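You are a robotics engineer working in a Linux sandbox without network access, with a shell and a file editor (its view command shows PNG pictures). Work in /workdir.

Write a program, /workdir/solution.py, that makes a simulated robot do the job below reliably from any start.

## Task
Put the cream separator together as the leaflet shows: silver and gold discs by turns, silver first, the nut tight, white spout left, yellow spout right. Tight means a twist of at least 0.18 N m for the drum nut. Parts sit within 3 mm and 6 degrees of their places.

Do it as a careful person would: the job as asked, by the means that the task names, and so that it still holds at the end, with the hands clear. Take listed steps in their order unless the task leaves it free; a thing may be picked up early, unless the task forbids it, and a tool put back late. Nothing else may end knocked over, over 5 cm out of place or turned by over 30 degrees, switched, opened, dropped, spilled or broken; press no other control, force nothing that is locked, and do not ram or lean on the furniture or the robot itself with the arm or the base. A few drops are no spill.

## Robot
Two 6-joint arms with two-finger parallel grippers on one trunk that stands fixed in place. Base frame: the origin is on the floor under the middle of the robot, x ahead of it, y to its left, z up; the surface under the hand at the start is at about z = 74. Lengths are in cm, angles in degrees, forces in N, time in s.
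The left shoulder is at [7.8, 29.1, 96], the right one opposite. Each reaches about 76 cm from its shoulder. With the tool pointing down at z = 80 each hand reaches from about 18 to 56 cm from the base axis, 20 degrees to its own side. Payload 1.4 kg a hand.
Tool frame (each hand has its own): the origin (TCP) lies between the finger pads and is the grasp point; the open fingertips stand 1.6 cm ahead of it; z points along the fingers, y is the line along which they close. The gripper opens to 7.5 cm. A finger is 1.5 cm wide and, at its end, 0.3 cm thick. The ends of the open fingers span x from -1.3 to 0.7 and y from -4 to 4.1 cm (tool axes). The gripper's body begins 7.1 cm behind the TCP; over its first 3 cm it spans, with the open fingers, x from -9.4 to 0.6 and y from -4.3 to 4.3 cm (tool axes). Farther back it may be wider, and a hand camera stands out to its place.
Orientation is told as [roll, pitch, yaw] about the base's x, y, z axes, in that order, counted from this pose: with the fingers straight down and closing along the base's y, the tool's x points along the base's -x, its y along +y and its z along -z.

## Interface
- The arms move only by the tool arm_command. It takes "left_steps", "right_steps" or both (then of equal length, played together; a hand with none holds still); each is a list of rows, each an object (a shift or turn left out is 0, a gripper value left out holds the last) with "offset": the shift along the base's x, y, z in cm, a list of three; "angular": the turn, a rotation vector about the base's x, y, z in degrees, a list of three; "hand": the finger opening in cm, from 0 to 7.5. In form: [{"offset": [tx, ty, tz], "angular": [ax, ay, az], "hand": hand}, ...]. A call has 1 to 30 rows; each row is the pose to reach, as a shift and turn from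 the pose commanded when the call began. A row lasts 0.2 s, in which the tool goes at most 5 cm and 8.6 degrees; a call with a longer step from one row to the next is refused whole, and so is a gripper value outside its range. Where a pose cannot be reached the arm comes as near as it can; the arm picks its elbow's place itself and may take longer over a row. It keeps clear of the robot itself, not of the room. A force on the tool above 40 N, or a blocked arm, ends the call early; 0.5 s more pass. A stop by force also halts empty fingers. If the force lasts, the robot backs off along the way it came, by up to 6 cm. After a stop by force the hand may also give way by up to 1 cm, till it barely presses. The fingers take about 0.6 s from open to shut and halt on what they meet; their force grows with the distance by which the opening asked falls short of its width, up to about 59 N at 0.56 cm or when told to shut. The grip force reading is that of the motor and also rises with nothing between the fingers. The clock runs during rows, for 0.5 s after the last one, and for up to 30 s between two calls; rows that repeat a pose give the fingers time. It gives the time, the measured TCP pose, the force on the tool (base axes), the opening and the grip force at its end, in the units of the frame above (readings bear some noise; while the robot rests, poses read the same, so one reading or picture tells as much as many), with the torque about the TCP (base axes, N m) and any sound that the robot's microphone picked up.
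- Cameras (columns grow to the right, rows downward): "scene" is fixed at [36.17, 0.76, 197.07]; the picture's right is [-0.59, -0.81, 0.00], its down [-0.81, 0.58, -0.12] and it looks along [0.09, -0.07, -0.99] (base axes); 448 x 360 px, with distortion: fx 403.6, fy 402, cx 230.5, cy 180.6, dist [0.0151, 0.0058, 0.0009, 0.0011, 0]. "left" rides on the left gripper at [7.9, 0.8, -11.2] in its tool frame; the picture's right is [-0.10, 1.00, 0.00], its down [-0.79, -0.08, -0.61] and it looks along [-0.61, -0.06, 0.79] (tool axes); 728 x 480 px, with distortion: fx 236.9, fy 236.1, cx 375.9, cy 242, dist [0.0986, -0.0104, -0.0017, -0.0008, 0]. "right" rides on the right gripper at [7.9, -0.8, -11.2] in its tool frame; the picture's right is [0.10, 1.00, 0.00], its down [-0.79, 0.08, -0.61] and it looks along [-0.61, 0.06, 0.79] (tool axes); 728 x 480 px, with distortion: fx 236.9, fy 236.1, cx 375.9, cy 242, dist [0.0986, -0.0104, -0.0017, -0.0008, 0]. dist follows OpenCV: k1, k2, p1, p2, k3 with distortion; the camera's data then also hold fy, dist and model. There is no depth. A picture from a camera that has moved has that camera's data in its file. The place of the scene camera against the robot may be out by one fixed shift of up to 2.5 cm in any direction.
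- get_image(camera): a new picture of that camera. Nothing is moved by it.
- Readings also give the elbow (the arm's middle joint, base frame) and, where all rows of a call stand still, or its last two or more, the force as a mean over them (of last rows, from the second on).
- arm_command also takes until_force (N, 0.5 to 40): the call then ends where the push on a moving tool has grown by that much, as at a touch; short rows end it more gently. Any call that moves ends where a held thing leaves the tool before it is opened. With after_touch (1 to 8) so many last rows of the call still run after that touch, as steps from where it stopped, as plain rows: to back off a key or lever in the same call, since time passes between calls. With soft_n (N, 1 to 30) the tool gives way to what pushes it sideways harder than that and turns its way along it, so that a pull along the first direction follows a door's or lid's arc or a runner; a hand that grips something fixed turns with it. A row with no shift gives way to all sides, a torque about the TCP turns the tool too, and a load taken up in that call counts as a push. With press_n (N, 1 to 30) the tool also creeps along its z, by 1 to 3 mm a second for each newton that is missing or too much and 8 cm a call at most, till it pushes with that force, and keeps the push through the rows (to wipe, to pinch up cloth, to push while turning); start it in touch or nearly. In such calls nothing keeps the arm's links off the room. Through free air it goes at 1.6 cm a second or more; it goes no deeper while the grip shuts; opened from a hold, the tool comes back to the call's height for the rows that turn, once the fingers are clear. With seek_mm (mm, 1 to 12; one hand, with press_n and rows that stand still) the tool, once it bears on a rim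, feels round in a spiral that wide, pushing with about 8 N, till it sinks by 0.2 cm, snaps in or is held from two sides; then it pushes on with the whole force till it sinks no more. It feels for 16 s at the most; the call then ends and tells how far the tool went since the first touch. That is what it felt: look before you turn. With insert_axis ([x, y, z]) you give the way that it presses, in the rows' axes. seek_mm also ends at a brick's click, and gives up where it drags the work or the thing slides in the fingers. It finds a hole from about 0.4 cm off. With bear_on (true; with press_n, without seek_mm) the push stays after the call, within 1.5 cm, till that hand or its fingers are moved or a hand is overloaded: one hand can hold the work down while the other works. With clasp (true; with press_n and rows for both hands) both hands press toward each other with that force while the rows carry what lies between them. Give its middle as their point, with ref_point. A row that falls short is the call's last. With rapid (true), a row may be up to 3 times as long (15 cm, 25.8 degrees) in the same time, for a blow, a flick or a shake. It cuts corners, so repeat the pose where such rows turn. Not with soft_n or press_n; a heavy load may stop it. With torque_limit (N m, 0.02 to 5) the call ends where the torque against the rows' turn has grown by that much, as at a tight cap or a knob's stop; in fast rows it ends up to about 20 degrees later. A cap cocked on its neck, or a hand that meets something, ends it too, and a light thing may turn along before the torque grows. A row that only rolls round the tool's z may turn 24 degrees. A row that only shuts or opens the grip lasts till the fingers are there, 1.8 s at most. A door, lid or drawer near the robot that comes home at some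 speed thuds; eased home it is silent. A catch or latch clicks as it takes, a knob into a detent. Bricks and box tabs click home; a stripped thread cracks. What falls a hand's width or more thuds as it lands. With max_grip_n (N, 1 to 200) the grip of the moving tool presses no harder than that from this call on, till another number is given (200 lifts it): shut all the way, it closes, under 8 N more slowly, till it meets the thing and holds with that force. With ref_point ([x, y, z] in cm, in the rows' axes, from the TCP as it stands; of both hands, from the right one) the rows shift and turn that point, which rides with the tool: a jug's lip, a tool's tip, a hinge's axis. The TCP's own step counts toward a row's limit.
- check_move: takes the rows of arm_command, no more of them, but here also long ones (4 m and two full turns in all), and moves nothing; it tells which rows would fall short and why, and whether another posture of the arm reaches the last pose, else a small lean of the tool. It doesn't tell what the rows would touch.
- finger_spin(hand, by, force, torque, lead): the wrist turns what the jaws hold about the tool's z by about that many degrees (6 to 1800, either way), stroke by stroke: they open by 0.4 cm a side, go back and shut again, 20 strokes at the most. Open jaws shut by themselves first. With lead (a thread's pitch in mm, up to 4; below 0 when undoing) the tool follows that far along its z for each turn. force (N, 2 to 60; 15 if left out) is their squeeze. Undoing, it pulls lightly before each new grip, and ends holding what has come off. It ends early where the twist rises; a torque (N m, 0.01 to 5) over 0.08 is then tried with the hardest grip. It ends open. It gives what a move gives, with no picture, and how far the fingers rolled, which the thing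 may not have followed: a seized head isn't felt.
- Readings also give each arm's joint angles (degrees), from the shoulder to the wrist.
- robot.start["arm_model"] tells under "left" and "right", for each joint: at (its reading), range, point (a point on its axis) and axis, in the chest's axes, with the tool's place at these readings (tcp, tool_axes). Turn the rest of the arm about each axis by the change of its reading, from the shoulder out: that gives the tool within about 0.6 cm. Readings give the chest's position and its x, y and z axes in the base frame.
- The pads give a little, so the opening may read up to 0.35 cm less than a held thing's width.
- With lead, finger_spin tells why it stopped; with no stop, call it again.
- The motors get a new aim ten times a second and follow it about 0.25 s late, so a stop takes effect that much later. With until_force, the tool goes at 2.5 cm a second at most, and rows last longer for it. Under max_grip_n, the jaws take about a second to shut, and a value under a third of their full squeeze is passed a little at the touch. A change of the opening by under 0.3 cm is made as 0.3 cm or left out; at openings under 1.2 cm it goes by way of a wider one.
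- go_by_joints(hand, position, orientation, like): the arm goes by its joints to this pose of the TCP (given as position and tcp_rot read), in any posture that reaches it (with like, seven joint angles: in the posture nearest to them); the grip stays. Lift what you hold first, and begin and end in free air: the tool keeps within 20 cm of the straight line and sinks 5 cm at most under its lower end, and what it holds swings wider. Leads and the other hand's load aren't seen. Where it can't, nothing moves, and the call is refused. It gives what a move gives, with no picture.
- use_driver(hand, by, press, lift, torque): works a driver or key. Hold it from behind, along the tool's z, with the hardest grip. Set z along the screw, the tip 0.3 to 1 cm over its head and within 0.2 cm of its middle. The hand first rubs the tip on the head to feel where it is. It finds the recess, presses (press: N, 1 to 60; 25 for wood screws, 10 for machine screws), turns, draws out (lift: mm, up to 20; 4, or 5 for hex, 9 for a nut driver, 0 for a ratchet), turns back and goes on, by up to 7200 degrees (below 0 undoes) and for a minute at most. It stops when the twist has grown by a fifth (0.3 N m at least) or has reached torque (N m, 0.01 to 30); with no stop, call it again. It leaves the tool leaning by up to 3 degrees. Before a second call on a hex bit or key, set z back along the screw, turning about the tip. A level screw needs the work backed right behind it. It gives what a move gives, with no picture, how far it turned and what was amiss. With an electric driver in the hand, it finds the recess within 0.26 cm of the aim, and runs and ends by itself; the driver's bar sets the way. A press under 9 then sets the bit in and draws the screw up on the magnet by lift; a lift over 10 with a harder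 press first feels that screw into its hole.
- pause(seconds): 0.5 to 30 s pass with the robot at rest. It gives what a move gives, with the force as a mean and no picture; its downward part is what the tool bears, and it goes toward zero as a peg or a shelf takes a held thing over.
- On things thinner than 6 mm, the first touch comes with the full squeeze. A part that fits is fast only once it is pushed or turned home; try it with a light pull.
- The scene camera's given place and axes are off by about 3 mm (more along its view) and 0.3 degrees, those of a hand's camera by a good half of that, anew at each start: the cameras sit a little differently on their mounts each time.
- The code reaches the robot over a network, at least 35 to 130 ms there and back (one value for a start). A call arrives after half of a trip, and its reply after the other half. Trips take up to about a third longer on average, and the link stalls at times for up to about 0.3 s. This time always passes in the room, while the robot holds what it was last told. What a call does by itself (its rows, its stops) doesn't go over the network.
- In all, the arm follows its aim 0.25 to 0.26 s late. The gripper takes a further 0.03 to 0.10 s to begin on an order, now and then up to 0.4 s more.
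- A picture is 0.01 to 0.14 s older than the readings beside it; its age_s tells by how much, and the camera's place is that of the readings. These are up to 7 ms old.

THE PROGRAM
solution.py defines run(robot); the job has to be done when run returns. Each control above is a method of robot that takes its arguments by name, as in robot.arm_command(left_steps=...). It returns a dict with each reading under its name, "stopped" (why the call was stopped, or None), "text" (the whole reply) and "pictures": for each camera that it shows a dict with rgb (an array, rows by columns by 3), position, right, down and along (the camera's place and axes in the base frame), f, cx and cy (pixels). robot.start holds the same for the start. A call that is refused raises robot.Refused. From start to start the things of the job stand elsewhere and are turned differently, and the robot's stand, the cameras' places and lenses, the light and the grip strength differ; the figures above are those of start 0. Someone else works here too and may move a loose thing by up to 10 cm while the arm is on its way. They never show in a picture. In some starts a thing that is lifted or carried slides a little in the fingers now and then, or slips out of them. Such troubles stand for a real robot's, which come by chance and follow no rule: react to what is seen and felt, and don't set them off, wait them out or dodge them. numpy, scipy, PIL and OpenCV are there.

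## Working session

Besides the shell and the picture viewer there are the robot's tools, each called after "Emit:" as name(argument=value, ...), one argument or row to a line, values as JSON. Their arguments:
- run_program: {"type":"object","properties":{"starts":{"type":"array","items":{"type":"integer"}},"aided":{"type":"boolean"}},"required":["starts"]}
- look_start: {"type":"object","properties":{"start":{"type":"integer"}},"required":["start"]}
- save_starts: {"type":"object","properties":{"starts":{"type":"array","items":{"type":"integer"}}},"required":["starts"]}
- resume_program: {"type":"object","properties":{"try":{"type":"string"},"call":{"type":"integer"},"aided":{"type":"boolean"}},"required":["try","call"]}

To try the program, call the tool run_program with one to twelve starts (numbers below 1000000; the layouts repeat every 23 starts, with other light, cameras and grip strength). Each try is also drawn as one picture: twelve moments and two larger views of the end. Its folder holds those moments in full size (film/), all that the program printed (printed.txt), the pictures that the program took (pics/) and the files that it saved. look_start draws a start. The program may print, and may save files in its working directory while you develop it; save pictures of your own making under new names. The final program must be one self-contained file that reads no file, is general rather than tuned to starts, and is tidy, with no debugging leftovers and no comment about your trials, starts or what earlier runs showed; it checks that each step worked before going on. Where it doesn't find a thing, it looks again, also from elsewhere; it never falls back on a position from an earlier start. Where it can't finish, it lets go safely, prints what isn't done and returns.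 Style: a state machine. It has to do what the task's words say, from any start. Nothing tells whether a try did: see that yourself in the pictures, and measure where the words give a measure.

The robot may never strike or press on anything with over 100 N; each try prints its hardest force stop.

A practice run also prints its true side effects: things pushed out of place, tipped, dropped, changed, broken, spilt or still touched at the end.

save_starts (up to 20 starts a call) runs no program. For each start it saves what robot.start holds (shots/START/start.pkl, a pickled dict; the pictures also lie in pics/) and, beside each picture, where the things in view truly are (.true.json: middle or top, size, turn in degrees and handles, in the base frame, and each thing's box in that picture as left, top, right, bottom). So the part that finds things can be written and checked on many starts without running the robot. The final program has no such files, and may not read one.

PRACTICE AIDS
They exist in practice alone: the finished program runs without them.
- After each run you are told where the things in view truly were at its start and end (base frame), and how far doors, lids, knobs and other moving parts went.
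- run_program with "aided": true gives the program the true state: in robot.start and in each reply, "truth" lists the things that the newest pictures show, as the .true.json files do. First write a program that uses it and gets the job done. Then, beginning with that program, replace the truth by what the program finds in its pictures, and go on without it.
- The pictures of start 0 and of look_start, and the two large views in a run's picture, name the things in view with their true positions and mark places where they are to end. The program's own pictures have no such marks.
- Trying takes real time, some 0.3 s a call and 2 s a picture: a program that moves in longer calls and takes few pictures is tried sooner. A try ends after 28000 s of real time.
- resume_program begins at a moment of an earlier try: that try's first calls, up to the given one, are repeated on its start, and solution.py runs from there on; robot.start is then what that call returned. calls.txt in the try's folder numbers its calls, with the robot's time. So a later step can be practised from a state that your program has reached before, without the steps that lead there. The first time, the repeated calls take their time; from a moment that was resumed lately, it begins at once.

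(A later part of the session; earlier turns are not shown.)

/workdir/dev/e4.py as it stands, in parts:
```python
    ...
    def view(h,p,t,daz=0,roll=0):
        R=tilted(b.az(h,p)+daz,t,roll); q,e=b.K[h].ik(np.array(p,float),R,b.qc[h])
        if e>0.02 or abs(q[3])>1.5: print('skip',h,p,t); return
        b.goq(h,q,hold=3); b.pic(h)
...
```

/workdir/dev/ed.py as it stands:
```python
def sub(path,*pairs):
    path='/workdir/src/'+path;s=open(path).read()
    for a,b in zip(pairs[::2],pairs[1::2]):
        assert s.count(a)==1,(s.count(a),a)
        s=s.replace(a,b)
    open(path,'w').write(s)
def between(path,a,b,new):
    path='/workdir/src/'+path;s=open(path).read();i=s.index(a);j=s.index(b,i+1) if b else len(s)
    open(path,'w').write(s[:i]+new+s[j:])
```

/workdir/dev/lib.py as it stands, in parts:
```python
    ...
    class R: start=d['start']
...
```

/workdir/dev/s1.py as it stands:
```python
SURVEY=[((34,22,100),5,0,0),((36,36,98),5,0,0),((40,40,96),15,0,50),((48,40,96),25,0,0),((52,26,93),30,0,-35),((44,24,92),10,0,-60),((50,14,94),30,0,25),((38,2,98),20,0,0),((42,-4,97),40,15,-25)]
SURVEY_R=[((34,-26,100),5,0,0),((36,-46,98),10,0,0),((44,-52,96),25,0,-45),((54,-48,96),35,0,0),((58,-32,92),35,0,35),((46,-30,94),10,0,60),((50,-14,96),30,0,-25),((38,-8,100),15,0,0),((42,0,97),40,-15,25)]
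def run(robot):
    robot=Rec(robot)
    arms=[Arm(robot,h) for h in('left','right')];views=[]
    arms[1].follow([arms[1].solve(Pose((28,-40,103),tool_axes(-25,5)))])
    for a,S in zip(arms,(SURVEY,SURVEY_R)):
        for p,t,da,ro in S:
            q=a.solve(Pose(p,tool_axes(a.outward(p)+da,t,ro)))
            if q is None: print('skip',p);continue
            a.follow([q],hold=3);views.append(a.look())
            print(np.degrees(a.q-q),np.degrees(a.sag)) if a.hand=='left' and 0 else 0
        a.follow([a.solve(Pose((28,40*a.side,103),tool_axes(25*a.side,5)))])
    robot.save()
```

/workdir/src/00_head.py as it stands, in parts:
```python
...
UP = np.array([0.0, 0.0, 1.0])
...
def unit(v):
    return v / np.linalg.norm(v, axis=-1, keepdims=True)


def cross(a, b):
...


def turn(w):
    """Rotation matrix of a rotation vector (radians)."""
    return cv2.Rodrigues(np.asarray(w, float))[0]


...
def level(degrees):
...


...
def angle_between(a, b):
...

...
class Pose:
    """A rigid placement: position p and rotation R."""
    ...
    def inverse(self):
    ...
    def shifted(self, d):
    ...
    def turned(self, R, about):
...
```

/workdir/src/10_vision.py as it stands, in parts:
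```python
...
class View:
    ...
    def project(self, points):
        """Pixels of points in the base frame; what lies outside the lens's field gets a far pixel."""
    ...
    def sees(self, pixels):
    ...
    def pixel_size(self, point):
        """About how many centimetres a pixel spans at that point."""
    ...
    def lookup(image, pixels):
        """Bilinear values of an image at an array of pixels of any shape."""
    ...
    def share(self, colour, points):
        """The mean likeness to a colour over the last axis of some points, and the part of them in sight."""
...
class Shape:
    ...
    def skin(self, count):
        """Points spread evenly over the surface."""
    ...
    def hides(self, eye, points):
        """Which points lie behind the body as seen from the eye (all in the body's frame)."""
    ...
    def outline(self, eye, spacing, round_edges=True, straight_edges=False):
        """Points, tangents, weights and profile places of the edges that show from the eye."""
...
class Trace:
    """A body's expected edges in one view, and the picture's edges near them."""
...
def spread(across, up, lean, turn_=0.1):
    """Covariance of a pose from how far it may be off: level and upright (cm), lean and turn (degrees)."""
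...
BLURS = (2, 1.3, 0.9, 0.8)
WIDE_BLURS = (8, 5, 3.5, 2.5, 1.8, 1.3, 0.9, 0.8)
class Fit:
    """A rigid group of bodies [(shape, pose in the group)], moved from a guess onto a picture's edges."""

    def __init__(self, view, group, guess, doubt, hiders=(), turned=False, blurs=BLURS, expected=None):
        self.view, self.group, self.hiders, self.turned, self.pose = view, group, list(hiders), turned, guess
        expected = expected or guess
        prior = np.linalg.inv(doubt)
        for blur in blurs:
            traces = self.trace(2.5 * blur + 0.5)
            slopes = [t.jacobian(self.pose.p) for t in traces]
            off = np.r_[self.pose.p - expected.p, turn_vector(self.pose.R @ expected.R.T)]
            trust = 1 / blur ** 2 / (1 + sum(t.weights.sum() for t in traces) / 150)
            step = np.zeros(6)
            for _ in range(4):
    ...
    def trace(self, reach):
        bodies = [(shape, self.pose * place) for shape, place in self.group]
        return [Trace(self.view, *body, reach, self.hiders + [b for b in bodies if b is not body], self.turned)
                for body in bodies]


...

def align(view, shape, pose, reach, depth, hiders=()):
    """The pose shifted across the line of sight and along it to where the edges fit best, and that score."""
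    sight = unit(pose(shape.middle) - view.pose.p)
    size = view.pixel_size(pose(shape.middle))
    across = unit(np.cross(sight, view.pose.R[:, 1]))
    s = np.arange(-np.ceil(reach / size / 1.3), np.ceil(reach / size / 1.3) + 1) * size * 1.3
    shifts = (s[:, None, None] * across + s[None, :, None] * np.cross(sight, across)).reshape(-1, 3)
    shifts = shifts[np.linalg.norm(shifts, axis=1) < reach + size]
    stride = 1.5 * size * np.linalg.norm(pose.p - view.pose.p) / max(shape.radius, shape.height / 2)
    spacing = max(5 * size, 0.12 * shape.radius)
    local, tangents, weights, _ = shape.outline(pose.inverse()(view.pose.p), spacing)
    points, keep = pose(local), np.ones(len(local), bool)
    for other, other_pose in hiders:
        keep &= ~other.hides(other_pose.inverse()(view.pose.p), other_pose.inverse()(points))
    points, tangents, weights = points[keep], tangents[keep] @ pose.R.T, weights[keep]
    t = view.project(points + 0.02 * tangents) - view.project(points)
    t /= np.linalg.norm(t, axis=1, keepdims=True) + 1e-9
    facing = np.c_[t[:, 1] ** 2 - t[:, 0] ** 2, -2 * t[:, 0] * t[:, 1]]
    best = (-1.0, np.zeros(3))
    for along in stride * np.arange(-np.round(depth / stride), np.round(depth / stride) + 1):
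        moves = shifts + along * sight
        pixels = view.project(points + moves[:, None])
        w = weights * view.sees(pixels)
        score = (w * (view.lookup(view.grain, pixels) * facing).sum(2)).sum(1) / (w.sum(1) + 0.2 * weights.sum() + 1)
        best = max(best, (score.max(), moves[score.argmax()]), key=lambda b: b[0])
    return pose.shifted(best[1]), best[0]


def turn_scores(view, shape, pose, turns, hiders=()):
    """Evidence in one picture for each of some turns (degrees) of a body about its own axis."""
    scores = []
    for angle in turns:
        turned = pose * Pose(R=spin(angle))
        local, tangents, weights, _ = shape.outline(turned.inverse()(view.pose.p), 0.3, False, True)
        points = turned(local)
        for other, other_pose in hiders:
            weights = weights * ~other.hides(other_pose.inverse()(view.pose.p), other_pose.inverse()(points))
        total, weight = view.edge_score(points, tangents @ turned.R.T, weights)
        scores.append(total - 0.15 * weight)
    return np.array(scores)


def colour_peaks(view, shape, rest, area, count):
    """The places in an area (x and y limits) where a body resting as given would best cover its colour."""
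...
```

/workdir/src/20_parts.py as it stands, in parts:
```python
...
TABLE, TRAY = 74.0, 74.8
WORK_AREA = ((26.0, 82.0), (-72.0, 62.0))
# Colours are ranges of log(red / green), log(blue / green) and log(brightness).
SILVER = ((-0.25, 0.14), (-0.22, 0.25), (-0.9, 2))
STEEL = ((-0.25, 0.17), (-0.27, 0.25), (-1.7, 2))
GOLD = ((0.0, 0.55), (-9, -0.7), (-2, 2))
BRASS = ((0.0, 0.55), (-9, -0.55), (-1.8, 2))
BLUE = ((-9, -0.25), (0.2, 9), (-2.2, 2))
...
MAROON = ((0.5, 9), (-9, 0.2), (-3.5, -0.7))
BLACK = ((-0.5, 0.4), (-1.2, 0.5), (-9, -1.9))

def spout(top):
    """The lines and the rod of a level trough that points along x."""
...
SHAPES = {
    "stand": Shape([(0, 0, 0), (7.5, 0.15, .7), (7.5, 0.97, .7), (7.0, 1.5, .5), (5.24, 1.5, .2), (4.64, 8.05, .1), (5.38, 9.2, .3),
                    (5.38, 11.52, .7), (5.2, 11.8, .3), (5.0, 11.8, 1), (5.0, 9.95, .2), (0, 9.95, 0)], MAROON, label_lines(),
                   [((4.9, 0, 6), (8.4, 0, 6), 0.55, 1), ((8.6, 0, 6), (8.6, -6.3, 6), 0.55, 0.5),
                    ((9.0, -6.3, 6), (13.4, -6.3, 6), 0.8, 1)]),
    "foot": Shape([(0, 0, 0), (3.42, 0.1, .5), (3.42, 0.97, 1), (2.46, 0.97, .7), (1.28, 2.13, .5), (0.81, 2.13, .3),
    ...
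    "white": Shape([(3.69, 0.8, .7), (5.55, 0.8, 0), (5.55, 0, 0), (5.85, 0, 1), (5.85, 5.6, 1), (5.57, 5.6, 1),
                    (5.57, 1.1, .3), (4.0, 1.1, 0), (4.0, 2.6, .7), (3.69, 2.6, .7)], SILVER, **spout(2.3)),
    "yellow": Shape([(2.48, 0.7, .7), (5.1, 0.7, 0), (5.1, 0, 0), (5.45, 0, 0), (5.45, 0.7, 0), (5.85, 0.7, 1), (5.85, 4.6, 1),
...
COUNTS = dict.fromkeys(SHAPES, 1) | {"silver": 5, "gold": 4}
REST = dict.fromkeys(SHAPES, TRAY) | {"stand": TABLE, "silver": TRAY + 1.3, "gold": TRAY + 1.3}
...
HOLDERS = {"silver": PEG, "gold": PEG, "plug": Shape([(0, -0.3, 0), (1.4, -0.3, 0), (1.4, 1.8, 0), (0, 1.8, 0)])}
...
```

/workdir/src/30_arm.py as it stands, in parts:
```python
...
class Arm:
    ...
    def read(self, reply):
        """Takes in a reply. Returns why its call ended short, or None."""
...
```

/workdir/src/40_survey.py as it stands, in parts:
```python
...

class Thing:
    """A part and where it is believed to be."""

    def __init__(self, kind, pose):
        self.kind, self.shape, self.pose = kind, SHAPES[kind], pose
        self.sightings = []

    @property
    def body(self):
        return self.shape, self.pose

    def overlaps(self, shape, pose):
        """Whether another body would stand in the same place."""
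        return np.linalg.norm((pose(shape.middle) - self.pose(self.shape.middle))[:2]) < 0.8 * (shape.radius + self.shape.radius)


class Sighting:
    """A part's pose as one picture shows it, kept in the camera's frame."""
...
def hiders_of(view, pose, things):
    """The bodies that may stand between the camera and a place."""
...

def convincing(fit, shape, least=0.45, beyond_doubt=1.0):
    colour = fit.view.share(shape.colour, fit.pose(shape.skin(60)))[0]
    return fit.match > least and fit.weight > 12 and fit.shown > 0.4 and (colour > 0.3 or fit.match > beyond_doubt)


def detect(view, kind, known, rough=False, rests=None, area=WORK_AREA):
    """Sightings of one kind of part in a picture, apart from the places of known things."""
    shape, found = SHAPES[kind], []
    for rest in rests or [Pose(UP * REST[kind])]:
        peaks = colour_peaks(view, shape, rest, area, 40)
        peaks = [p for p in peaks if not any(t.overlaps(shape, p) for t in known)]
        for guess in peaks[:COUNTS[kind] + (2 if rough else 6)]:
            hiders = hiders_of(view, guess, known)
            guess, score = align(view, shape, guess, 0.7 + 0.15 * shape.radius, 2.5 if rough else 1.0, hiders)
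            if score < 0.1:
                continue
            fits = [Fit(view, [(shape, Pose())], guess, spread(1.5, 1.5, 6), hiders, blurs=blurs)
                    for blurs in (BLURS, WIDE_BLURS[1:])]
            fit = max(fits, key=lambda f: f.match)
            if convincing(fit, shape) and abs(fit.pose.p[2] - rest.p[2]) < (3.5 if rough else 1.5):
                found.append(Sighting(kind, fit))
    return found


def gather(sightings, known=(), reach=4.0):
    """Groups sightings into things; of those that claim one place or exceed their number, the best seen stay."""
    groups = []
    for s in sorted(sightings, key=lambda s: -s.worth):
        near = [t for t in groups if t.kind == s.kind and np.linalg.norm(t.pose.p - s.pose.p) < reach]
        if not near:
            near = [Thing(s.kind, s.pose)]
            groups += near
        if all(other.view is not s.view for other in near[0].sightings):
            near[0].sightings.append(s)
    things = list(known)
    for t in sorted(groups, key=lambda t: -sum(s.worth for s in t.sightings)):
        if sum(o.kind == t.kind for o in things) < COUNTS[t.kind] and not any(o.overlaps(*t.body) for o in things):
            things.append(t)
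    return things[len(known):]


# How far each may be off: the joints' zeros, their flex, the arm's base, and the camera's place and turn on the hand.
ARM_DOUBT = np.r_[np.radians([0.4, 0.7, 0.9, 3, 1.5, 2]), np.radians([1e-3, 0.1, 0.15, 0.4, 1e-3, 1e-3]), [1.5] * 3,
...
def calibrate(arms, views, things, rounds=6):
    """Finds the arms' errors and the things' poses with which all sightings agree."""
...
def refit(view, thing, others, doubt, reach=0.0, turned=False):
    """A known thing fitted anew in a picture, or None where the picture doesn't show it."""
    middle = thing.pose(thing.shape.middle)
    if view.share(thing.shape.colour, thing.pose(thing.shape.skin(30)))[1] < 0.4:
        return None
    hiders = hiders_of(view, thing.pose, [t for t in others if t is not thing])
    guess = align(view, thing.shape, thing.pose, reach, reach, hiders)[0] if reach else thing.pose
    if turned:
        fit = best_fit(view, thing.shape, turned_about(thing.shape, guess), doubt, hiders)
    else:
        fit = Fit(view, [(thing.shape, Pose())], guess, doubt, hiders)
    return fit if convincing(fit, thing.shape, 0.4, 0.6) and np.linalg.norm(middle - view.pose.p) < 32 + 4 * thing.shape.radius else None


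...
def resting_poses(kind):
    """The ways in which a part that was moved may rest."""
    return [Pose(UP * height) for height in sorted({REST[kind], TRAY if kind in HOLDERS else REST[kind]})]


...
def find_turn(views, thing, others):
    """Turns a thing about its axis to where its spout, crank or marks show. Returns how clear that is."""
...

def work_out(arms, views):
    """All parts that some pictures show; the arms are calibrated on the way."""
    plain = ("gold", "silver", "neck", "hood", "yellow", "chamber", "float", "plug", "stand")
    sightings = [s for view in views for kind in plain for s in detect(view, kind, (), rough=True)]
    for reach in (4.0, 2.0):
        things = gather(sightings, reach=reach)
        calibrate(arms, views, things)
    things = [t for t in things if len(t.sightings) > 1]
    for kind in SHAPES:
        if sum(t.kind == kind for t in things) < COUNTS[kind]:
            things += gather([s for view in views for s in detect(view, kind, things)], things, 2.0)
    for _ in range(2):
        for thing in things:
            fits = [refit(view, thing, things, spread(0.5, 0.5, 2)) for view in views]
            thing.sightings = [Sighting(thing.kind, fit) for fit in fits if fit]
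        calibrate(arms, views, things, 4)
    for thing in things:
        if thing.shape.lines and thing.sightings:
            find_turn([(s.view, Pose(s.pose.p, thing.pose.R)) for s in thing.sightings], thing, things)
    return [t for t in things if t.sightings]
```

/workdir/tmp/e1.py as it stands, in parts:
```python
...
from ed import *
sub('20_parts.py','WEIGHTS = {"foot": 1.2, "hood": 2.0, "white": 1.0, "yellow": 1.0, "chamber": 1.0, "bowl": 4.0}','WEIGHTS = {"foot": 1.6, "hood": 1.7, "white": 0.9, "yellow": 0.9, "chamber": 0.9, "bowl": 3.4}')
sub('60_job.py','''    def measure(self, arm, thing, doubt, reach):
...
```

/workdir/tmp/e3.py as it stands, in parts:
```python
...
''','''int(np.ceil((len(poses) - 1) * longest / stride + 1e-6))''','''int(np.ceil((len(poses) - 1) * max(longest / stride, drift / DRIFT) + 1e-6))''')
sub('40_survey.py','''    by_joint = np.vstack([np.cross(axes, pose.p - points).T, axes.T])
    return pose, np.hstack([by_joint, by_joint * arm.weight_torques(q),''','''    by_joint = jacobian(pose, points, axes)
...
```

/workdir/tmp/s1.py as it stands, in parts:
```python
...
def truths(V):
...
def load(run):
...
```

```bash
cd /workdir && export OMP_NUM_THREADS=1 OPENBLAS_NUM_THREADS=1 && cat > tmp/s3.py <<'E'
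exec(open('/workdir/tmp/s1.py').read().split("if __name__")[0])
def cal(run):
    arms,V=load(run);P,T=pickle.load(open('tmp/cal_%s.pkl'%run,'rb'))
    for v,p in zip(V,P): v.pose=Pose(*p)
    return arms,V,[Thing(k,Pose(p,R)) for k,p,R in T]
def moved_scores(view, shape, pose, moves, hiders):
    spacing = max(6 * view.pixel_size(pose(shape.middle)), 0.15 * shape.radius)
    local, tangents, weights, _ = shape.outline(pose.inverse()(view.pose.p), spacing)
    points, keep = pose(local), np.ones(len(local), bool)
    for other, other_pose in hiders:
        keep &= ~other.hides(other_pose.inverse()(view.pose.p), other_pose.inverse()(points))
    points, tangents, weights = points[keep], tangents[keep] @ pose.R.T, weights[keep]*spacing
    t = view.project(points + 0.02 * tangents) - view.project(points)
    t /= np.linalg.norm(t, axis=1, keepdims=True) + 1e-9
    facing = np.c_[t[:, 1] ** 2 - t[:, 0] ** 2, -2 * t[:, 0] * t[:, 1]]
    pixels = view.project(points + moves[:, None])
    w = weights * view.sees(pixels)
    return (w * (view.lookup(view.grain, pixels) * facing).sum(2)).sum(1), w.sum(1)
def scoremap(V,kind,known,rest,step=.3,n=20):
    shape=SHAPES[kind];xs=np.arange(*WORK_AREA[0],step*n);ys=np.arange(*WORK_AREA[1],step*n)
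    g=(np.indices((n,n)).reshape(2,-1).T-(n-1)/2)*step;moves=np.c_[g,np.zeros(n*n)]
    out=np.zeros((len(xs),n,len(ys),n),np.float32)
    for i,x in enumerate(xs):
        for j,y in enumerate(ys):
            pose=rest.shifted((x,y,0));m=pose(shape.middle);tot=np.zeros((2,n*n));ws=[]
            for v in V:
                if v.sees(v.project(m)) and np.linalg.norm(m-v.pose.p)<32+4*shape.radius:
                    a=moved_scores(v,shape,pose,moves,hiders_of(v,pose,known));tot+=a;ws.append(a[1].max())
            if ws: out[i,:,j]=(tot[0]/(tot[1]+1.0*max(ws)+1)).reshape(n,n)
    S=out.reshape(len(xs)*n,-1);X,Y=np.indices(S.shape)*step;return S,X+xs[0]-(n-1)/2*step,Y+ys[0]-(n-1)/2*step
if __name__=='__main__':
  for run in sys.argv[1:]:
    arms,V,T=cal(run);G=truths(V)
    for kind in ('foot','plug','nut','hood','bowl','white'):
        me=[t for t in T if t.kind==kind];known=[t for t in T if t.kind!=kind];t0=time.time()
        S,X,Y=scoremap(V,kind,known,Pose(UP*REST[kind]))
        pk=np.argwhere((S==cv2.dilate(S,np.ones((9,9),np.uint8)))&(S>0));pk=sorted(pk,key=lambda p:-S[p[0],p[1]])
        L=[(round(float(S[i,j]),2),int(X[i,j]),int(Y[i,j])) for i,j in pk[:200] if not any(t.overlaps(SHAPES[kind],Pose((X[i,j],Y[i,j],TRAY))) for t in known)][:4]
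        print(run,kind,'%.0fs'%(time.time()-t0),me and me[0].pose.p[:2].round(),L,flush=True)
E
(python3 tmp/s3.py 041_start7 041_start4 > tmp/o1.txt 2>&1 &  python3 tmp/s3.py 041_start3 041_start6 > tmp/o2.txt 2>&1; wait); cat tmp/o1.txt tmp/o2.txt
```

```text
041_start7 foot 5s [] [(0.15, 32, 16), (0.1, 37, -30), (0.08, 53, -33), (0.08, 27, -28)]
041_start7 plug 2s [] [(0.31, 37, -30), (0.16, 28, -32), (0.15, 24, -65), (0.15, 28, -29)]
041_start7 nut 1s [37. 36.] [(0.57, 37, 36), (0.17, 33, 16), (0.17, 58, 49), (0.16, 36, -30)]
041_start7 hood 3s [52. 18.] [(0.48, 51, 18), (0.1, 73, -56), (0.1, 27, -72), (0.1, 75, -54)]
041_start7 bowl 7s [ 69. -46.] [(0.53, 69, -46), (0.1, 78, -7), (0.08, 82, -54), (0.08, 78, -1)]
041_start7 white 6s [ 42. -46.] [(0.58, 42, -46), (0.11, 31, -50), (0.1, 43, -34), (0.1, 42, -34)]
041_start4 foot 5s [37. 10.] [(0.43, 37, 10), (0.09, 38, -69), (0.08, 55, 51), (0.07, 58, -29)]
041_start4 plug 2s [ 36. -40.] [(0.24, 35, -40), (0.14, 48, -7), (0.12, 51, -37), (0.12, 47, -7)]
041_start4 nut 1s [ 47. -46.] [(0.52, 31, 27), (0.19, 64, 13), (0.14, 65, -27), (0.14, 46, 20)]
041_start4 hood 4s [53.  5.] [(0.46, 53, 5), (0.09, 42, -70), (0.09, 81, -66), (0.09, 43, -73)]
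041_start4 bowl 7s [ 59. -61.] [(0.56, 58, -61), (0.09, 48, -73), (0.08, 78, 52), (0.08, 65, 51)]
041_start4 white 7s [ 34. -57.] [(0.52, 33, -57), (0.12, 80, 0), (0.09, 81, -12), (0.09, 71, 54)]
041_start3 foot 5s [40. 16.] [(0.41, 39, 15), (0.08, 45, -73), (0.07, 51, 37), (0.07, 37, -62)]
041_start3 plug 2s [ 38. -36.] [(0.29, 39, -35), (0.14, 47, -51), (0.13, 27, -11), (0.12, 27, -10)]
041_start3 nut 1s [34. 35.] [(0.35, 33, 35), (0.25, 64, -56), (0.18, 50, -41), (0.16, 50, -36)]
041_start3 hood 3s [52. 13.] [(0.35, 52, 12), (0.09, 24, -22), (0.08, 61, 53), (0.08, 79, -12)]
041_start3 bowl 7s [ 55. -52.] [(0.57, 55, -52), (0.09, 79, -10), (0.09, 67, 52), (0.08, 69, 58)]
041_start3 white 7s [ 39. -53.] [(0.57, 38, -53), (0.11, 50, -71), (0.1, 47, -38), (0.09, 73, 59)]
041_start6 foot 5s [36. 11.] [(0.39, 36, 11), (0.08, 76, -57), (0.08, 43, -74), (0.08, 81, -3)]
041_start6 plug 2s [ 34. -35.] [(0.28, 34, -35), (0.16, 60, -32), (0.12, 23, -66), (0.12, 27, -32)]
041_start6 nut 1s [31. 33.] [(0.51, 31, 33), (0.17, 53, 24), (0.16, 41, 9), (0.14, 35, 43)]
041_start6 hood 4s [46. 13.] [(0.39, 46, 13), (0.1, 58, -70), (0.09, 58, -72), (0.09, 46, -74)]
041_start6 bowl 7s [ 67. -55.] [(0.57, 67, -54), (0.1, 73, -69), (0.09, 82, -57), (0.08, 51, -73)]
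041_start6 white 7s [ 34. -53.] [(0.47, 34, -53), (0.11, 47, -71), (0.1, 41, -38), (0.09, 41, -40)]
```

```bash
cd /workdir && export OMP_NUM_THREADS=1 OPENBLAS_NUM_THREADS=1 && cp -r src old/src7 && python3 - <<'E'
exec(open('dev/ed.py').read())
between('10_vision.py','def align(','def turn_scores(','''def shift_scores(view, shape, pose, shifts, hiders):
    """For each of some small shifts of a body: how much of its outline a picture shows, and how much it could."""
    spacing = max(5 * view.pixel_size(pose(shape.middle)), 0.12 * shape.radius)
    local, tangents, weights, _ = shape.outline(pose.inverse()(view.pose.p), spacing)
    points, keep = pose(local), np.ones(len(local), bool)
    for other, other_pose in hiders:
        keep &= ~other.hides(other_pose.inverse()(view.pose.p), other_pose.inverse()(points))
    points, tangents, weights = points[keep], tangents[keep] @ pose.R.T, weights[keep]
    t = view.project(points + 0.02 * tangents) - view.project(points)
    t /= np.linalg.norm(t, axis=1, keepdims=True) + 1e-9
    facing = np.c_[t[:, 1] ** 2 - t[:, 0] ** 2, -2 * t[:, 0] * t[:, 1]]
    pixels = view.project(points + shifts[:, None])
    w = weights * view.sees(pixels)
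    return np.array([(w * (view.lookup(view.grain, pixels) * facing).sum(2)).sum(1), w.sum(1) + 0.2 * weights.sum() + 1])


def align(view, shape, pose, reach, depth, hiders=()):
    """The pose shifted across the line of sight and along it to where the edges fit best, and that score."""
    sight = unit(pose(shape.middle) - view.pose.p)
    size = view.pixel_size(pose(shape.middle))
    across = unit(np.cross(sight, view.pose.R[:, 1]))
    s = np.arange(-np.ceil(reach / size / 1.3), np.ceil(reach / size / 1.3) + 1) * size * 1.3
    shifts = (s[:, None, None] * across + s[None, :, None] * np.cross(sight, across)).reshape(-1, 3)
    shifts = shifts[np.linalg.norm(shifts, axis=1) < reach + size]
    stride = 1.5 * size * np.linalg.norm(pose.p - view.pose.p) / max(shape.radius, shape.height / 2)
    layers = stride * np.arange(-np.round(depth / stride), np.round(depth / stride) + 1)
    shifts = (shifts + layers[:, None, None] * sight).reshape(-1, 3)
    scores = np.concatenate([np.divide(*shift_scores(view, shape, pose, some, hiders)) for some in np.array_split(shifts, len(shifts) // 5000 + 1)])
    return pose.shifted(shifts[scores.argmax()]), scores.max()


''')
sub('10_vision.py','''    """A rigid group of bodies [(shape, pose in the group)], moved from a guess onto a picture's edges."""

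    def __init__(self, view, group, guess, doubt, hiders=(), turned=False, blurs=BLURS, expected=None):
        self.view, self.group, self.hiders, self.turned, self.pose = view, group, list(hiders), turned, guess
''','''    """A rigid group of bodies [(shape, pose in the group)], moved from a guess onto the edges of one picture or more."""

    def __init__(self, view, group, guess, doubt, hiders=(), turned=False, blurs=BLURS, expected=None, more=()):
        self.view, self.more, self.group, self.hiders, self.turned, self.pose = view, more, group, list(hiders), turned, guess
''','''        return [Trace(self.view, *body, reach, self.hiders + [b for b in bodies if b is not body], self.turned)
                for body in bodies]
''','''        return [Trace(view, *body, reach, self.hiders + [b for b in bodies if b is not body], self.turned)
                for view in (self.view, *self.more) for body in bodies]
''')
E
cat > tmp/s3.py <<'E'
exec(open('/workdir/tmp/s1.py').read().split("if __name__")[0])
def cal(run):
    arms,V=load(run);P,T=pickle.load(open('tmp/cal_%s.pkl'%run,'rb'))
    for v,p in zip(V,P): v.pose=Pose(*p).shifted(np.random.randn(3)*NOISE)
    return arms,V,[Thing(k,Pose(p,R)) for k,p,R in T]
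def in_sight(view, shape, pose):
    return np.linalg.norm(pose(shape.middle) - view.pose.p) < 32 + 4 * shape.radius and view.sees(view.project(pose(shape.landmarks))).mean() > 0.4
def outline_peaks(views,shape,rest,known,area,count,dil,step=.3,n=20):
    xs,ys=(np.arange(low,high,step*n) for low,high in area)
    shifts=np.c_[(np.indices((n,n)).reshape(2,-1).T-(n-1)/2)*step,np.zeros(n*n)]
    out=np.zeros((len(xs),n,len(ys),n),np.float32)
    for (i,x),(j,y) in itertools.product(enumerate(xs),enumerate(ys)):
            pose=rest.shifted((x,y,0))
            S=[shift_scores(v,shape,pose,shifts,hiders_of(v,pose,known)).reshape(2,n,n) for v in views if in_sight(v,shape,pose)]
            if len(S)>1:
                if dil: 
                    for s in S: s[0]=cv2.GaussianBlur(cv2.dilate(s[0],np.ones((3,3),np.uint8)),(3,3),0)
                t=sum(S);out[i,:,j]=t[0]/t[1]*len(S)/(len(S)+1)
    S=out.reshape(len(xs)*n,-1)
    pk=np.argwhere((S==cv2.dilate(S,np.ones((9,9),np.uint8)))&(S>0));pk=sorted(pk,key=lambda p:-S[p[0],p[1]])
    L=((S[i,j],rest.shifted(shifts[0]+(xs[0]+step*i,ys[0]+step*j,0))) for i,j in pk)
    return list(itertools.islice((l for l in L if not any(t.overlaps(shape,l[1]) for t in known)),count))
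if __name__=='__main__':
  NOISE=float(sys.argv[1])
  for run in sys.argv[2:]:
    arms,V,T=cal(run)
    for kind in ('foot','plug','nut','neck','hood'):
      for dil in (0,1):
        me=[t for t in T if t.kind==kind];known=[t for t in T if t.kind!=kind];t0=time.time();shape=SHAPES[kind];o=''
        for sc,p in outline_peaks(V,shape,Pose(UP*REST[kind]),known,WORK_AREA,2,dil):
            W=[v for v in V if in_sight(v,shape,p)];near=[t.body for t in known if np.linalg.norm(t.pose.p-p.p)<20]
            f=Fit(W[0],[(shape,Pose())],p,spread(1,.7,12),near,blurs=WIDE_BLURS[1:],more=W[1:])
            ms=[Fit(v,[(shape,Pose())],f.pose,spread(.3,.3,2),near) for v in W];ms=[m.match for m in ms if m.shown>.4]
            o+=' | %.2f %s j%.2f l%.0f n%d/%d m%.2f'%(sc,f.pose.p.round(1),f.match,angle_between(UP,f.pose.axis),sum(m>.45 for m in ms),len(ms),np.mean(ms or [0]))
        print(run[9:],kind,dil,'%.0fs'%(time.time()-t0),o,flush=True)
E
(python3 tmp/s3.py 0.12 041_start7 041_start4 > tmp/o1.txt 2>&1 &  python3 tmp/s3.py 0.12 041_start3 041_start6 > tmp/o2.txt 2>&1; wait); cat tmp/o1.txt tmp/o2.txt
```

```text
7 foot 0 7s  | 0.13 [32.2 15.9 74.8] j0.37 l6 n4/8 m0.48 | 0.08 [ 37.3 -30.2  74.7] j0.21 l2 n0/10 m0.24
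7 foot 1 6s  | 0.14 [32.2 15.9 74.8] j0.37 l6 n4/8 m0.48 | 0.10 [ 37.6 -30.1  74.7] j0.20 l4 n0/10 m0.24
7 plug 0 2s  | 0.20 [ 38.1 -30.   74.7] j0.37 l3 n4/6 m0.50 | 0.13 [ 28.5 -31.6  74.7] j0.20 l3 n0/3 m0.26
7 plug 1 2s  | 0.23 [ 37.4 -30.5  74.8] j0.35 l2 n5/7 m0.49 | 0.13 [ 28.5 -30.3  74.5] j0.21 l6 n0/3 m0.26
7 nut 0 1s  | 0.42 [37.5 36.4 74.8] j0.54 l1 n7/7 m0.76 | 0.15 [59.5 19.5 74.6] j0.17 l4 n0/2 m0.15
7 nut 1 1s  | 0.45 [37.5 36.4 74.8] j0.54 l1 n7/7 m0.76 | 0.17 [ 49.1 -36.   74.9] j0.30 l16 n0/6 m0.29
7 neck 0 3s  | 0.49 [37.6 29.5 74.9] j0.52 l1 n9/9 m0.78 | 0.09 [47.5 15.8 74.7] j0.18 l2 n0/8 m0.21
7 neck 1 3s  | 0.53 [37.6 29.5 74.9] j0.52 l1 n9/9 m0.78 | 0.12 [47.4 15.8 74.6] j0.18 l2 n0/9 m0.19
7 hood 0 5s  | 0.32 [52.  18.6 74.8] j0.54 l0 n7/7 m0.72 | 0.08 [ 74.2 -54.5  74.9] j0.20 l7 n0/3 m0.17
7 hood 1 5s  | 0.35 [52.  18.6 74.8] j0.54 l0 n7/7 m0.72 | 0.10 [ 74.2 -54.5  74.9] j0.20 l7 n0/3 m0.17
4 foot 0 7s  | 0.27 [37.2 10.1 74.5] j0.50 l1 n9/9 m0.74 | 0.07 [ 78.2 -18.3  74.9] j0.26 l9 n0/4 m0.27
4 foot 1 7s  | 0.32 [37.2 10.1 74.5] j0.50 l1 n9/9 m0.74 | 0.08 [ 77.8 -17.2  75. ] j0.25 l6 n0/3 m0.26
4 plug 0 2s  | 0.18 [ 35.  -40.5  75.1] j0.55 l1 n4/4 m0.64 | 0.11 [49.2 -7.1 74.6] j0.33 l1 n0/3 m0.33
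4 plug 1 2s  | 0.21 [ 35.  -40.5  75.1] j0.55 l1 n4/4 m0.64 | 0.12 [ 51.1 -37.2  75. ] j0.32 l4 n0/5 m0.31
4 nut 0 1s  | 0.39 [31.9 27.1 74.5] j0.52 l6 n6/6 m0.73 | 0.12 [ 66.3 -28.4  73.8] j0.32 l12 n0/3 m0.29
4 nut 1 1s  | 0.46 [31.9 27.1 74.5] j0.52 l6 n6/6 m0.73 | 0.15 [ 51.3 -28.3  74.2] j0.33 l13 n0/5 m0.30
4 neck 0 3s  | 0.43 [30.7 17.8 74.7] j0.48 l1 n6/8 m0.67 | 0.31 [ 68.1 -64.9  74.8] j0.00 l0 n0/0 m0.00
4 neck 1 3s  | 0.49 [30.7 17.8 74.7] j0.48 l1 n6/8 m0.67 | 0.31 [ 68.1 -64.9  74.8] j0.00 l0 n0/0 m0.00
4 hood 0 5s  | 0.26 [53.4  5.3 74.8] j0.45 l1 n7/7 m0.71 | 0.08 [59.8 52.3 74. ] j0.26 l2 n0/2 m0.26
4 hood 1 4s  | 0.31 [53.4  5.3 74.8] j0.45 l1 n7/7 m0.71 | 0.08 [59.8 52.3 74. ] j0.26 l2 n0/2 m0.26
3 foot 0 7s  | 0.26 [39.7 15.8 74.8] j0.56 l0 n9/9 m0.76 | 0.07 [51.5 37.1 74.9] j0.22 l3 n0/6 m0.23
3 foot 1 6s  | 0.30 [39.7 15.8 74.8] j0.56 l0 n9/9 m0.76 | 0.09 [51.5 37.1 74.9] j0.22 l3 n0/6 m0.23
3 plug 0 2s  | 0.24 [ 38.9 -35.5  74.8] j0.49 l1 n6/6 m0.61 | 0.12 [25.6 -8.3 74.7] j0.28 l7 n0/2 m0.22
3 plug 1 2s  | 0.27 [ 38.9 -35.5  74.8] j0.49 l1 n6/6 m0.61 | 0.15 [ 27.9 -11.6  74.9] j0.32 l3 n0/2 m0.30
3 nut 0 1s  | 0.24 [33.9 35.3 74.8] j0.60 l29 n7/7 m0.78 | 0.16 [ 64.  -55.9  75.4] j0.11 l10 n0/2 m0.13
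3 nut 1 1s  | 0.28 [33.9 35.3 74.8] j0.60 l29 n7/7 m0.78 | 0.19 [ 64.  -55.9  75.4] j0.11 l10 n0/2 m0.13
3 neck 0 3s  | 0.50 [38.4 24.4 74.9] j0.49 l0 n10/10 m0.80 | 0.08 [ 49.  -35.6  74.7] j0.28 l11 n1/6 m0.31
3 neck 1 3s  | 0.54 [38.4 24.4 74.9] j0.49 l0 n10/10 m0.80 | 0.10 [ 49.9 -36.2  74.4] j0.35 l15 n1/6 m0.36
3 hood 0 5s  | 0.26 [52.1 12.5 74.9] j0.53 l0 n8/8 m0.76 | 0.07 [ 54.5 -38.7  74.7] j0.18 l7 n0/7 m0.20
3 hood 1 5s  | 0.32 [52.1 12.5 74.9] j0.53 l0 n8/8 m0.76 | 0.09 [ 48.3 -37.7  74.7] j0.22 l5 n0/6 m0.26
6 foot 0 7s  | 0.28 [36.3 11.2 74.8] j0.57 l0 n8/8 m0.74 | 0.07 [ 75.3 -57.1  75.3] j0.22 l8 n0/0 m0.00
6 foot 1 6s  | 0.30 [36.3 11.2 74.8] j0.57 l0 n8/8 m0.74 | 0.07 [63.3 55.7 74.6] j0.31 l13 n0/1 m0.33
6 plug 0 2s  | 0.20 [ 34.6 -35.3  75.1] j0.49 l1 n6/6 m0.64 | 0.14 [ 60.9 -32.4  74.3] j0.35 l2 n0/4 m0.34
6 plug 1 2s  | 0.26 [ 34.6 -35.3  75.1] j0.49 l1 n6/6 m0.63 | 0.16 [ 61.4 -32.3  73.9] j0.33 l1 n0/5 m0.35
6 nut 0 1s  | 0.40 [31.4 33.1 74.7] j0.54 l2 n6/6 m0.76 | 0.15 [53.5 23.6 74.9] j0.17 l12 n0/5 m0.20
6 nut 1 1s  | 0.43 [31.4 33.1 74.7] j0.54 l2 n6/6 m0.76 | 0.17 [53.5 23.6 74.9] j0.17 l12 n0/5 m0.20
6 neck 0 3s  | 0.33 [26.1 20.6 74.6] j0.57 l11 n6/6 m0.77 | 0.09 [ 30.7 -47.2  74.9] j0.29 l1 n0/5 m0.28
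6 neck 1 3s  | 0.37 [26.1 20.6 74.6] j0.57 l11 n6/6 m0.78 | 0.11 [ 30.7 -47.2  74.9] j0.29 l1 n0/5 m0.28
6 hood 0 5s  | 0.27 [46.3 13.1 74.7] j0.48 l0 n7/7 m0.77 | 0.07 [ 55.7 -63.3  74.9] j0.23 l2 n0/4 m0.24
6 hood 1 5s  | 0.32 [46.3 13.1 74.7] j0.48 l0 n7/7 m0.77 | 0.08 [ 46.6 -74.3  74.4] j0.38 l4 n0/2 m0.35
```

```bash
cd /workdir && export OMP_NUM_THREADS=1 OPENBLAS_NUM_THREADS=1 && python3 - <<'E'
exec(open('dev/ed.py').read())
between('40_survey.py','def convincing(','# How far each may be off','''def convincing(fit, shape, least=0.45, beyond_doubt=1.0):
    colour = fit.view.share(shape.colour, fit.pose(shape.skin(60)))[0]
    return fit.match > least and fit.weight > 12 and fit.shown > 0.4 and (colour > 0.3 or fit.match > beyond_doubt)


def in_sight(view, shape, pose):
    near = np.linalg.norm(pose(shape.middle) - view.pose.p) < 32 + 4 * shape.radius
    return near and view.sees(view.project(pose(shape.landmarks))).mean() > 0.4


def detect(view, kind):
    """Sightings of one kind of part by its colour, in a picture whose place is only roughly known."""
    shape, found = SHAPES[kind], []
    for guess in colour_peaks(view, shape, Pose(UP * REST[kind]), WORK_AREA, COUNTS[kind] + 2):
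        guess, score = align(view, shape, guess, 0.7 + 0.15 * shape.radius, 2.5)
        if score > 0.1:
            fit = max((Fit(view, [(shape, Pose())], guess, spread(1.5, 1.5, 6), blurs=blurs) for blurs in (BLURS, WIDE_BLURS[1:])),
                      key=lambda f: f.match)
            if convincing(fit, shape) and abs(fit.pose.p[2] - REST[kind]) < 3.5:
                found.append(Sighting(kind, fit))
    return found


def gather(sightings, reach):
    """Groups sightings into things; of those that claim one place or exceed their number, the best seen stay."""
    groups, things = [], []
    for s in sorted(sightings, key=lambda s: -s.worth):
        near = [t for t in groups if t.kind == s.kind and np.linalg.norm(t.pose.p - s.pose.p) < reach]
        if not near:
            near = [Thing(s.kind, s.pose)]
            groups += near
        if all(other.view is not s.view for other in near[0].sightings):
            near[0].sightings.append(s)
    for t in sorted(groups, key=lambda t: -sum(s.worth for s in t.sightings)):
        if sum(o.kind == t.kind for o in things) < COUNTS[t.kind] and not any(o.overlaps(*t.body) for o in things):
            things.append(t)
    return things


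def confirm(views, thing, others):
    """Fits a thing in each picture that ought to show it, and keeps the sightings. Returns how well they do, from 0 to 1."""
    others = [t for t in others if t is not thing]
    fits = [Fit(view, [(thing.shape, Pose())], thing.pose, spread(0.5, 0.5, 2), hiders_of(view, thing.pose, others))
            for view in views if in_sight(view, *thing.body)]
    thing.sightings = [Sighting(thing.kind, fit) for fit in fits if convincing(fit, thing.shape, 0.4)]
    return np.mean([fit.match for fit in fits if fit.shown > 0.4]) if len(thing.sightings) > 1 else 0.0


def outline_peaks(views, shape, rest, known, area, step=0.3, tile=20):
    """The free places in an area where the outline of a body resting as given shows best in all pictures, best first."""
    xs, ys = (np.arange(low + step * tile / 2, high + step * tile / 2, step * tile) for low, high in area)
    shifts = np.c_[(np.indices((tile, tile)).reshape(2, -1).T - (tile - 1) / 2) * step, np.zeros(tile * tile)]
    score = np.zeros((len(xs), tile, len(ys), tile), np.float32)
    for (i, x), (j, y) in itertools.product(enumerate(xs), enumerate(ys)):
        pose = rest.shifted((x, y, 0))
        scores = [shift_scores(view, shape, pose, shifts, hiders_of(view, pose, known)) for view in views if in_sight(view, shape, pose)]
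        if len(scores) > 1:
            score[i, :, j] = np.divide(*sum(scores)).reshape(tile, tile) * len(scores) / (len(scores) + 1)
    score = score.reshape(len(xs) * tile, -1)
    peaks = np.argwhere((score == cv2.dilate(score, np.ones((11, 11), np.uint8))) & (score > 0.07))
    for i, j in sorted(peaks, key=lambda peak: -score[tuple(peak)]):
        pose = rest.shifted(shifts[0] + (xs[0] + step * i, ys[0] + step * j, 0))
        shares = [view.share(shape.colour, pose(shape.skin(60)))[0] for view in views if in_sight(view, shape, pose)]
        if len(shares) > 1 and np.mean(shares) > 0.25 and not any(t.overlaps(shape, pose) for t in known):
            yield pose


def fit_all(views, kind, guess, others):
    """A thing near a guess as all pictures show it; it may lean, as on the edge of a board."""
    shape = SHAPES[kind]
    first, *more = [view for view in views if in_sight(view, shape, guess)]
    hiders = [t.body for t in others if np.linalg.norm(t.pose.p - guess.p) < 12 + t.shape.extent]
    leans = [guess.turned(turn(0.2 * level(a)), guess(shape.middle / 3)) for a in range(0, 360, 60)]
    fits = [Fit(first, [(shape, Pose())], guess, spread(1, 0.7, 12), hiders, blurs=WIDE_BLURS[1:], more=more)]
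    if fits[0].match < 0.55:
        fits += [Fit(first, [(shape, Pose())], lean, spread(1, 0.7, 12), hiders, blurs=WIDE_BLURS[3:], more=more) for lean in leans]
    return Thing(kind, max(fits, key=lambda fit: fit.match).pose)


def find(views, kind, known, rests, area=WORK_AREA):
    """The parts of one kind that are missing among known things, as far as some well placed pictures show them."""
    wanted, found = COUNTS[kind] - sum(t.kind == kind for t in known), []
    for rest in rests:
        if len(found) < wanted:
            guesses = itertools.islice(outline_peaks(views, SHAPES[kind], rest, known + found, area), wanted + 1)
            things = [fit_all(views, kind, guess, known) for guess in guesses]
            for score, thing in sorted(((confirm(views, t, known), t) for t in things), key=lambda pair: -pair[0]):
                if score > SHOWN and len(found) < wanted and not any(t.overlaps(*thing.body) for t in known + found):
                    found.append(thing)
    return found


''')
sub('40_survey.py','''class Thing:''','''SHOWN = 0.44    # the share of a part's outline that the pictures have to show


class Thing:''','''    middle = thing.pose(thing.shape.middle)
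    if view.share(thing.shape.colour, thing.pose(thing.shape.skin(30)))[1] < 0.4:
        return None
''','''    if not in_sight(view, *thing.body):
        return None
''',''' 0.4, 0.6) and np.linalg.norm(middle - view.pose.p) < 32 + 4 * thing.shape.radius else None''',''' 0.4, 0.6) else None''',
'''    return [Pose(UP * height) for height in sorted({REST[kind], TRAY if kind in HOLDERS else REST[kind]})]''',
'''    return [Pose(UP * height) for height in sorted({REST[kind], TRAY, TABLE}, reverse=kind != "stand")]''')
between('40_survey.py','def work_out(',None,'''def work_out(arms, views):
    """All parts that some pictures show; the arms are calibrated on the way, first on the parts of a plain colour."""
    sightings = [s for view in views for kind in ("gold", "silver", "neck", "yellow", "chamber", "float", "stand") for s in detect(view, kind)]
    for reach in (4.0, 2.0):
        things = gather(sightings, reach)
        calibrate(arms, views, things)
    for last in (False, True):
        things = [t for t in things if confirm(views, t, things) > SHOWN]
        calibrate(arms, views, things, 4)
        for kind in sorted(SHAPES, key=lambda kind: -SHAPES[kind].radius):
            things += find(views, kind, things, resting_poses(kind)[:3 if last else 1])
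        calibrate(arms, views, things, 4)
    for thing in things:
        if thing.shape.lines:
            find_turn([(s.view, Pose(s.pose.p, thing.pose.R)) for s in thing.sightings], thing, things)
    return things
''')
sub('20_parts.py','''STEEL = ((-0.25, 0.17), (-0.27, 0.25), (-1.7, 2))''','''GREY = ((-0.3, 0.35), (-0.5, 0.35), (-2.6, 2))''','''BLACK = ((-0.5, 0.4), (-1.2, 0.5), (-9, -1.9))''','''BLACK = ((-0.6, 0.6), (-1.5, 0.6), (-9, -1.3))''',
'''SILVER, **spout(2.3)''','''GREY, **spout(2.3)''','BRASS = ((0.0, 0.55), (-9, -0.55), (-1.8, 2))','BRASS = ((0.0, 0.65), (-9, -0.5), (-2.2, 2))','SILVER = ((-0.25, 0.14), (-0.22, 0.25), (-0.9, 2))','SILVER = ((-0.25, 0.18), (-0.3, 0.25), (-1.1, 2))')
s=open('src/20_parts.py').read().replace('STEEL','GREY');open('src/20_parts.py','w').write(s)
E
cat > tmp/par.sh <<'E'
#!/bin/bash
# par.sh script args... : splits args over two processes
export OMP_NUM_THREADS=1 OPENBLAS_NUM_THREADS=1; s=$1; shift; a=(); b=(); i=0
for x in "$@"; do if ((i++%2)); then b+=($x); else a+=($x); fi; done
python3 $s "${a[@]}" > tmp/o1.txt 2>&1 & python3 $s "${b[@]}" > tmp/o2.txt 2>&1; wait; cat tmp/o1.txt tmp/o2.txt
E
chmod +x tmp/par.sh; tmp/par.sh tmp/s1.py 041_start{4,6,7,15,3,24} 035_start{4,6,7,15}
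```

```text
041_start4 53s nG 16 miss {} med 0.05 [(0.22, 'chamber'), (0.34, 'white')] few [] lean [] true [] turn []
041_start7 57s nG 16 miss {} med 0.50 [(0.72, 'silver'), (1.32, 'foot')] few [] lean [('foot', 12)] true [('foot', 12)] turn []
041_start3 55s nG 16 miss {} med 0.23 [(0.34, 'foot'), (0.41, 'white')] few [] lean [('chamber', 7), ('nut', 28)] true [('chamber', 7)] turn []
035_start4 38s nG 19 miss {} med 0.08 [(0.37, 'white'), (0.38, 'bowl')] few [('white', 2), ('nut', 2), ('plug', 2)] lean [] true [] turn []
035_start7 40s nG 16 miss {'nut': 1} med 0.48 [(0.69, 'silver'), (1.28, 'foot')] few [('silver', 2)] lean [('foot', 12)] true [('foot', 12)] turn []
041_start6 55s nG 16 miss {} med 0.19 [(0.45, 'chamber'), (0.46, 'white')] few [] lean [('neck', 11)] true [('neck', 12)] turn []
041_start15 54s nG 16 miss {} med 0.36 [(0.63, 'white'), (0.66, 'chamber')] few [('silver', 2)] lean [('chamber', 8), ('neck', 11)] true [('neck', 12), ('chamber', 7)] turn []
041_start24 55s nG 16 miss {} med 0.15 [(0.27, 'white'), (0.34, 'chamber')] few [] lean [('chamber', 8)] true [('chamber', 8)] turn []
035_start6 39s nG 16 miss {'plug': 1} med 0.15 [(0.31, 'yellow'), (0.43, 'white')] few [('silver', 2), ('gold', 2)] lean [('neck', 11), ('nut', 8)] true [('neck', 12)] turn []
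035_start15 37s nG 18 miss {'nut': 1} med 0.23 [(0.48, 'bowl'), (0.48, 'chamber')] few [('silver', 2), ('silver', 2)] lean [('chamber', 8), ('neck', 11)] true [('neck', 12), ('chamber', 7)] turn []
```

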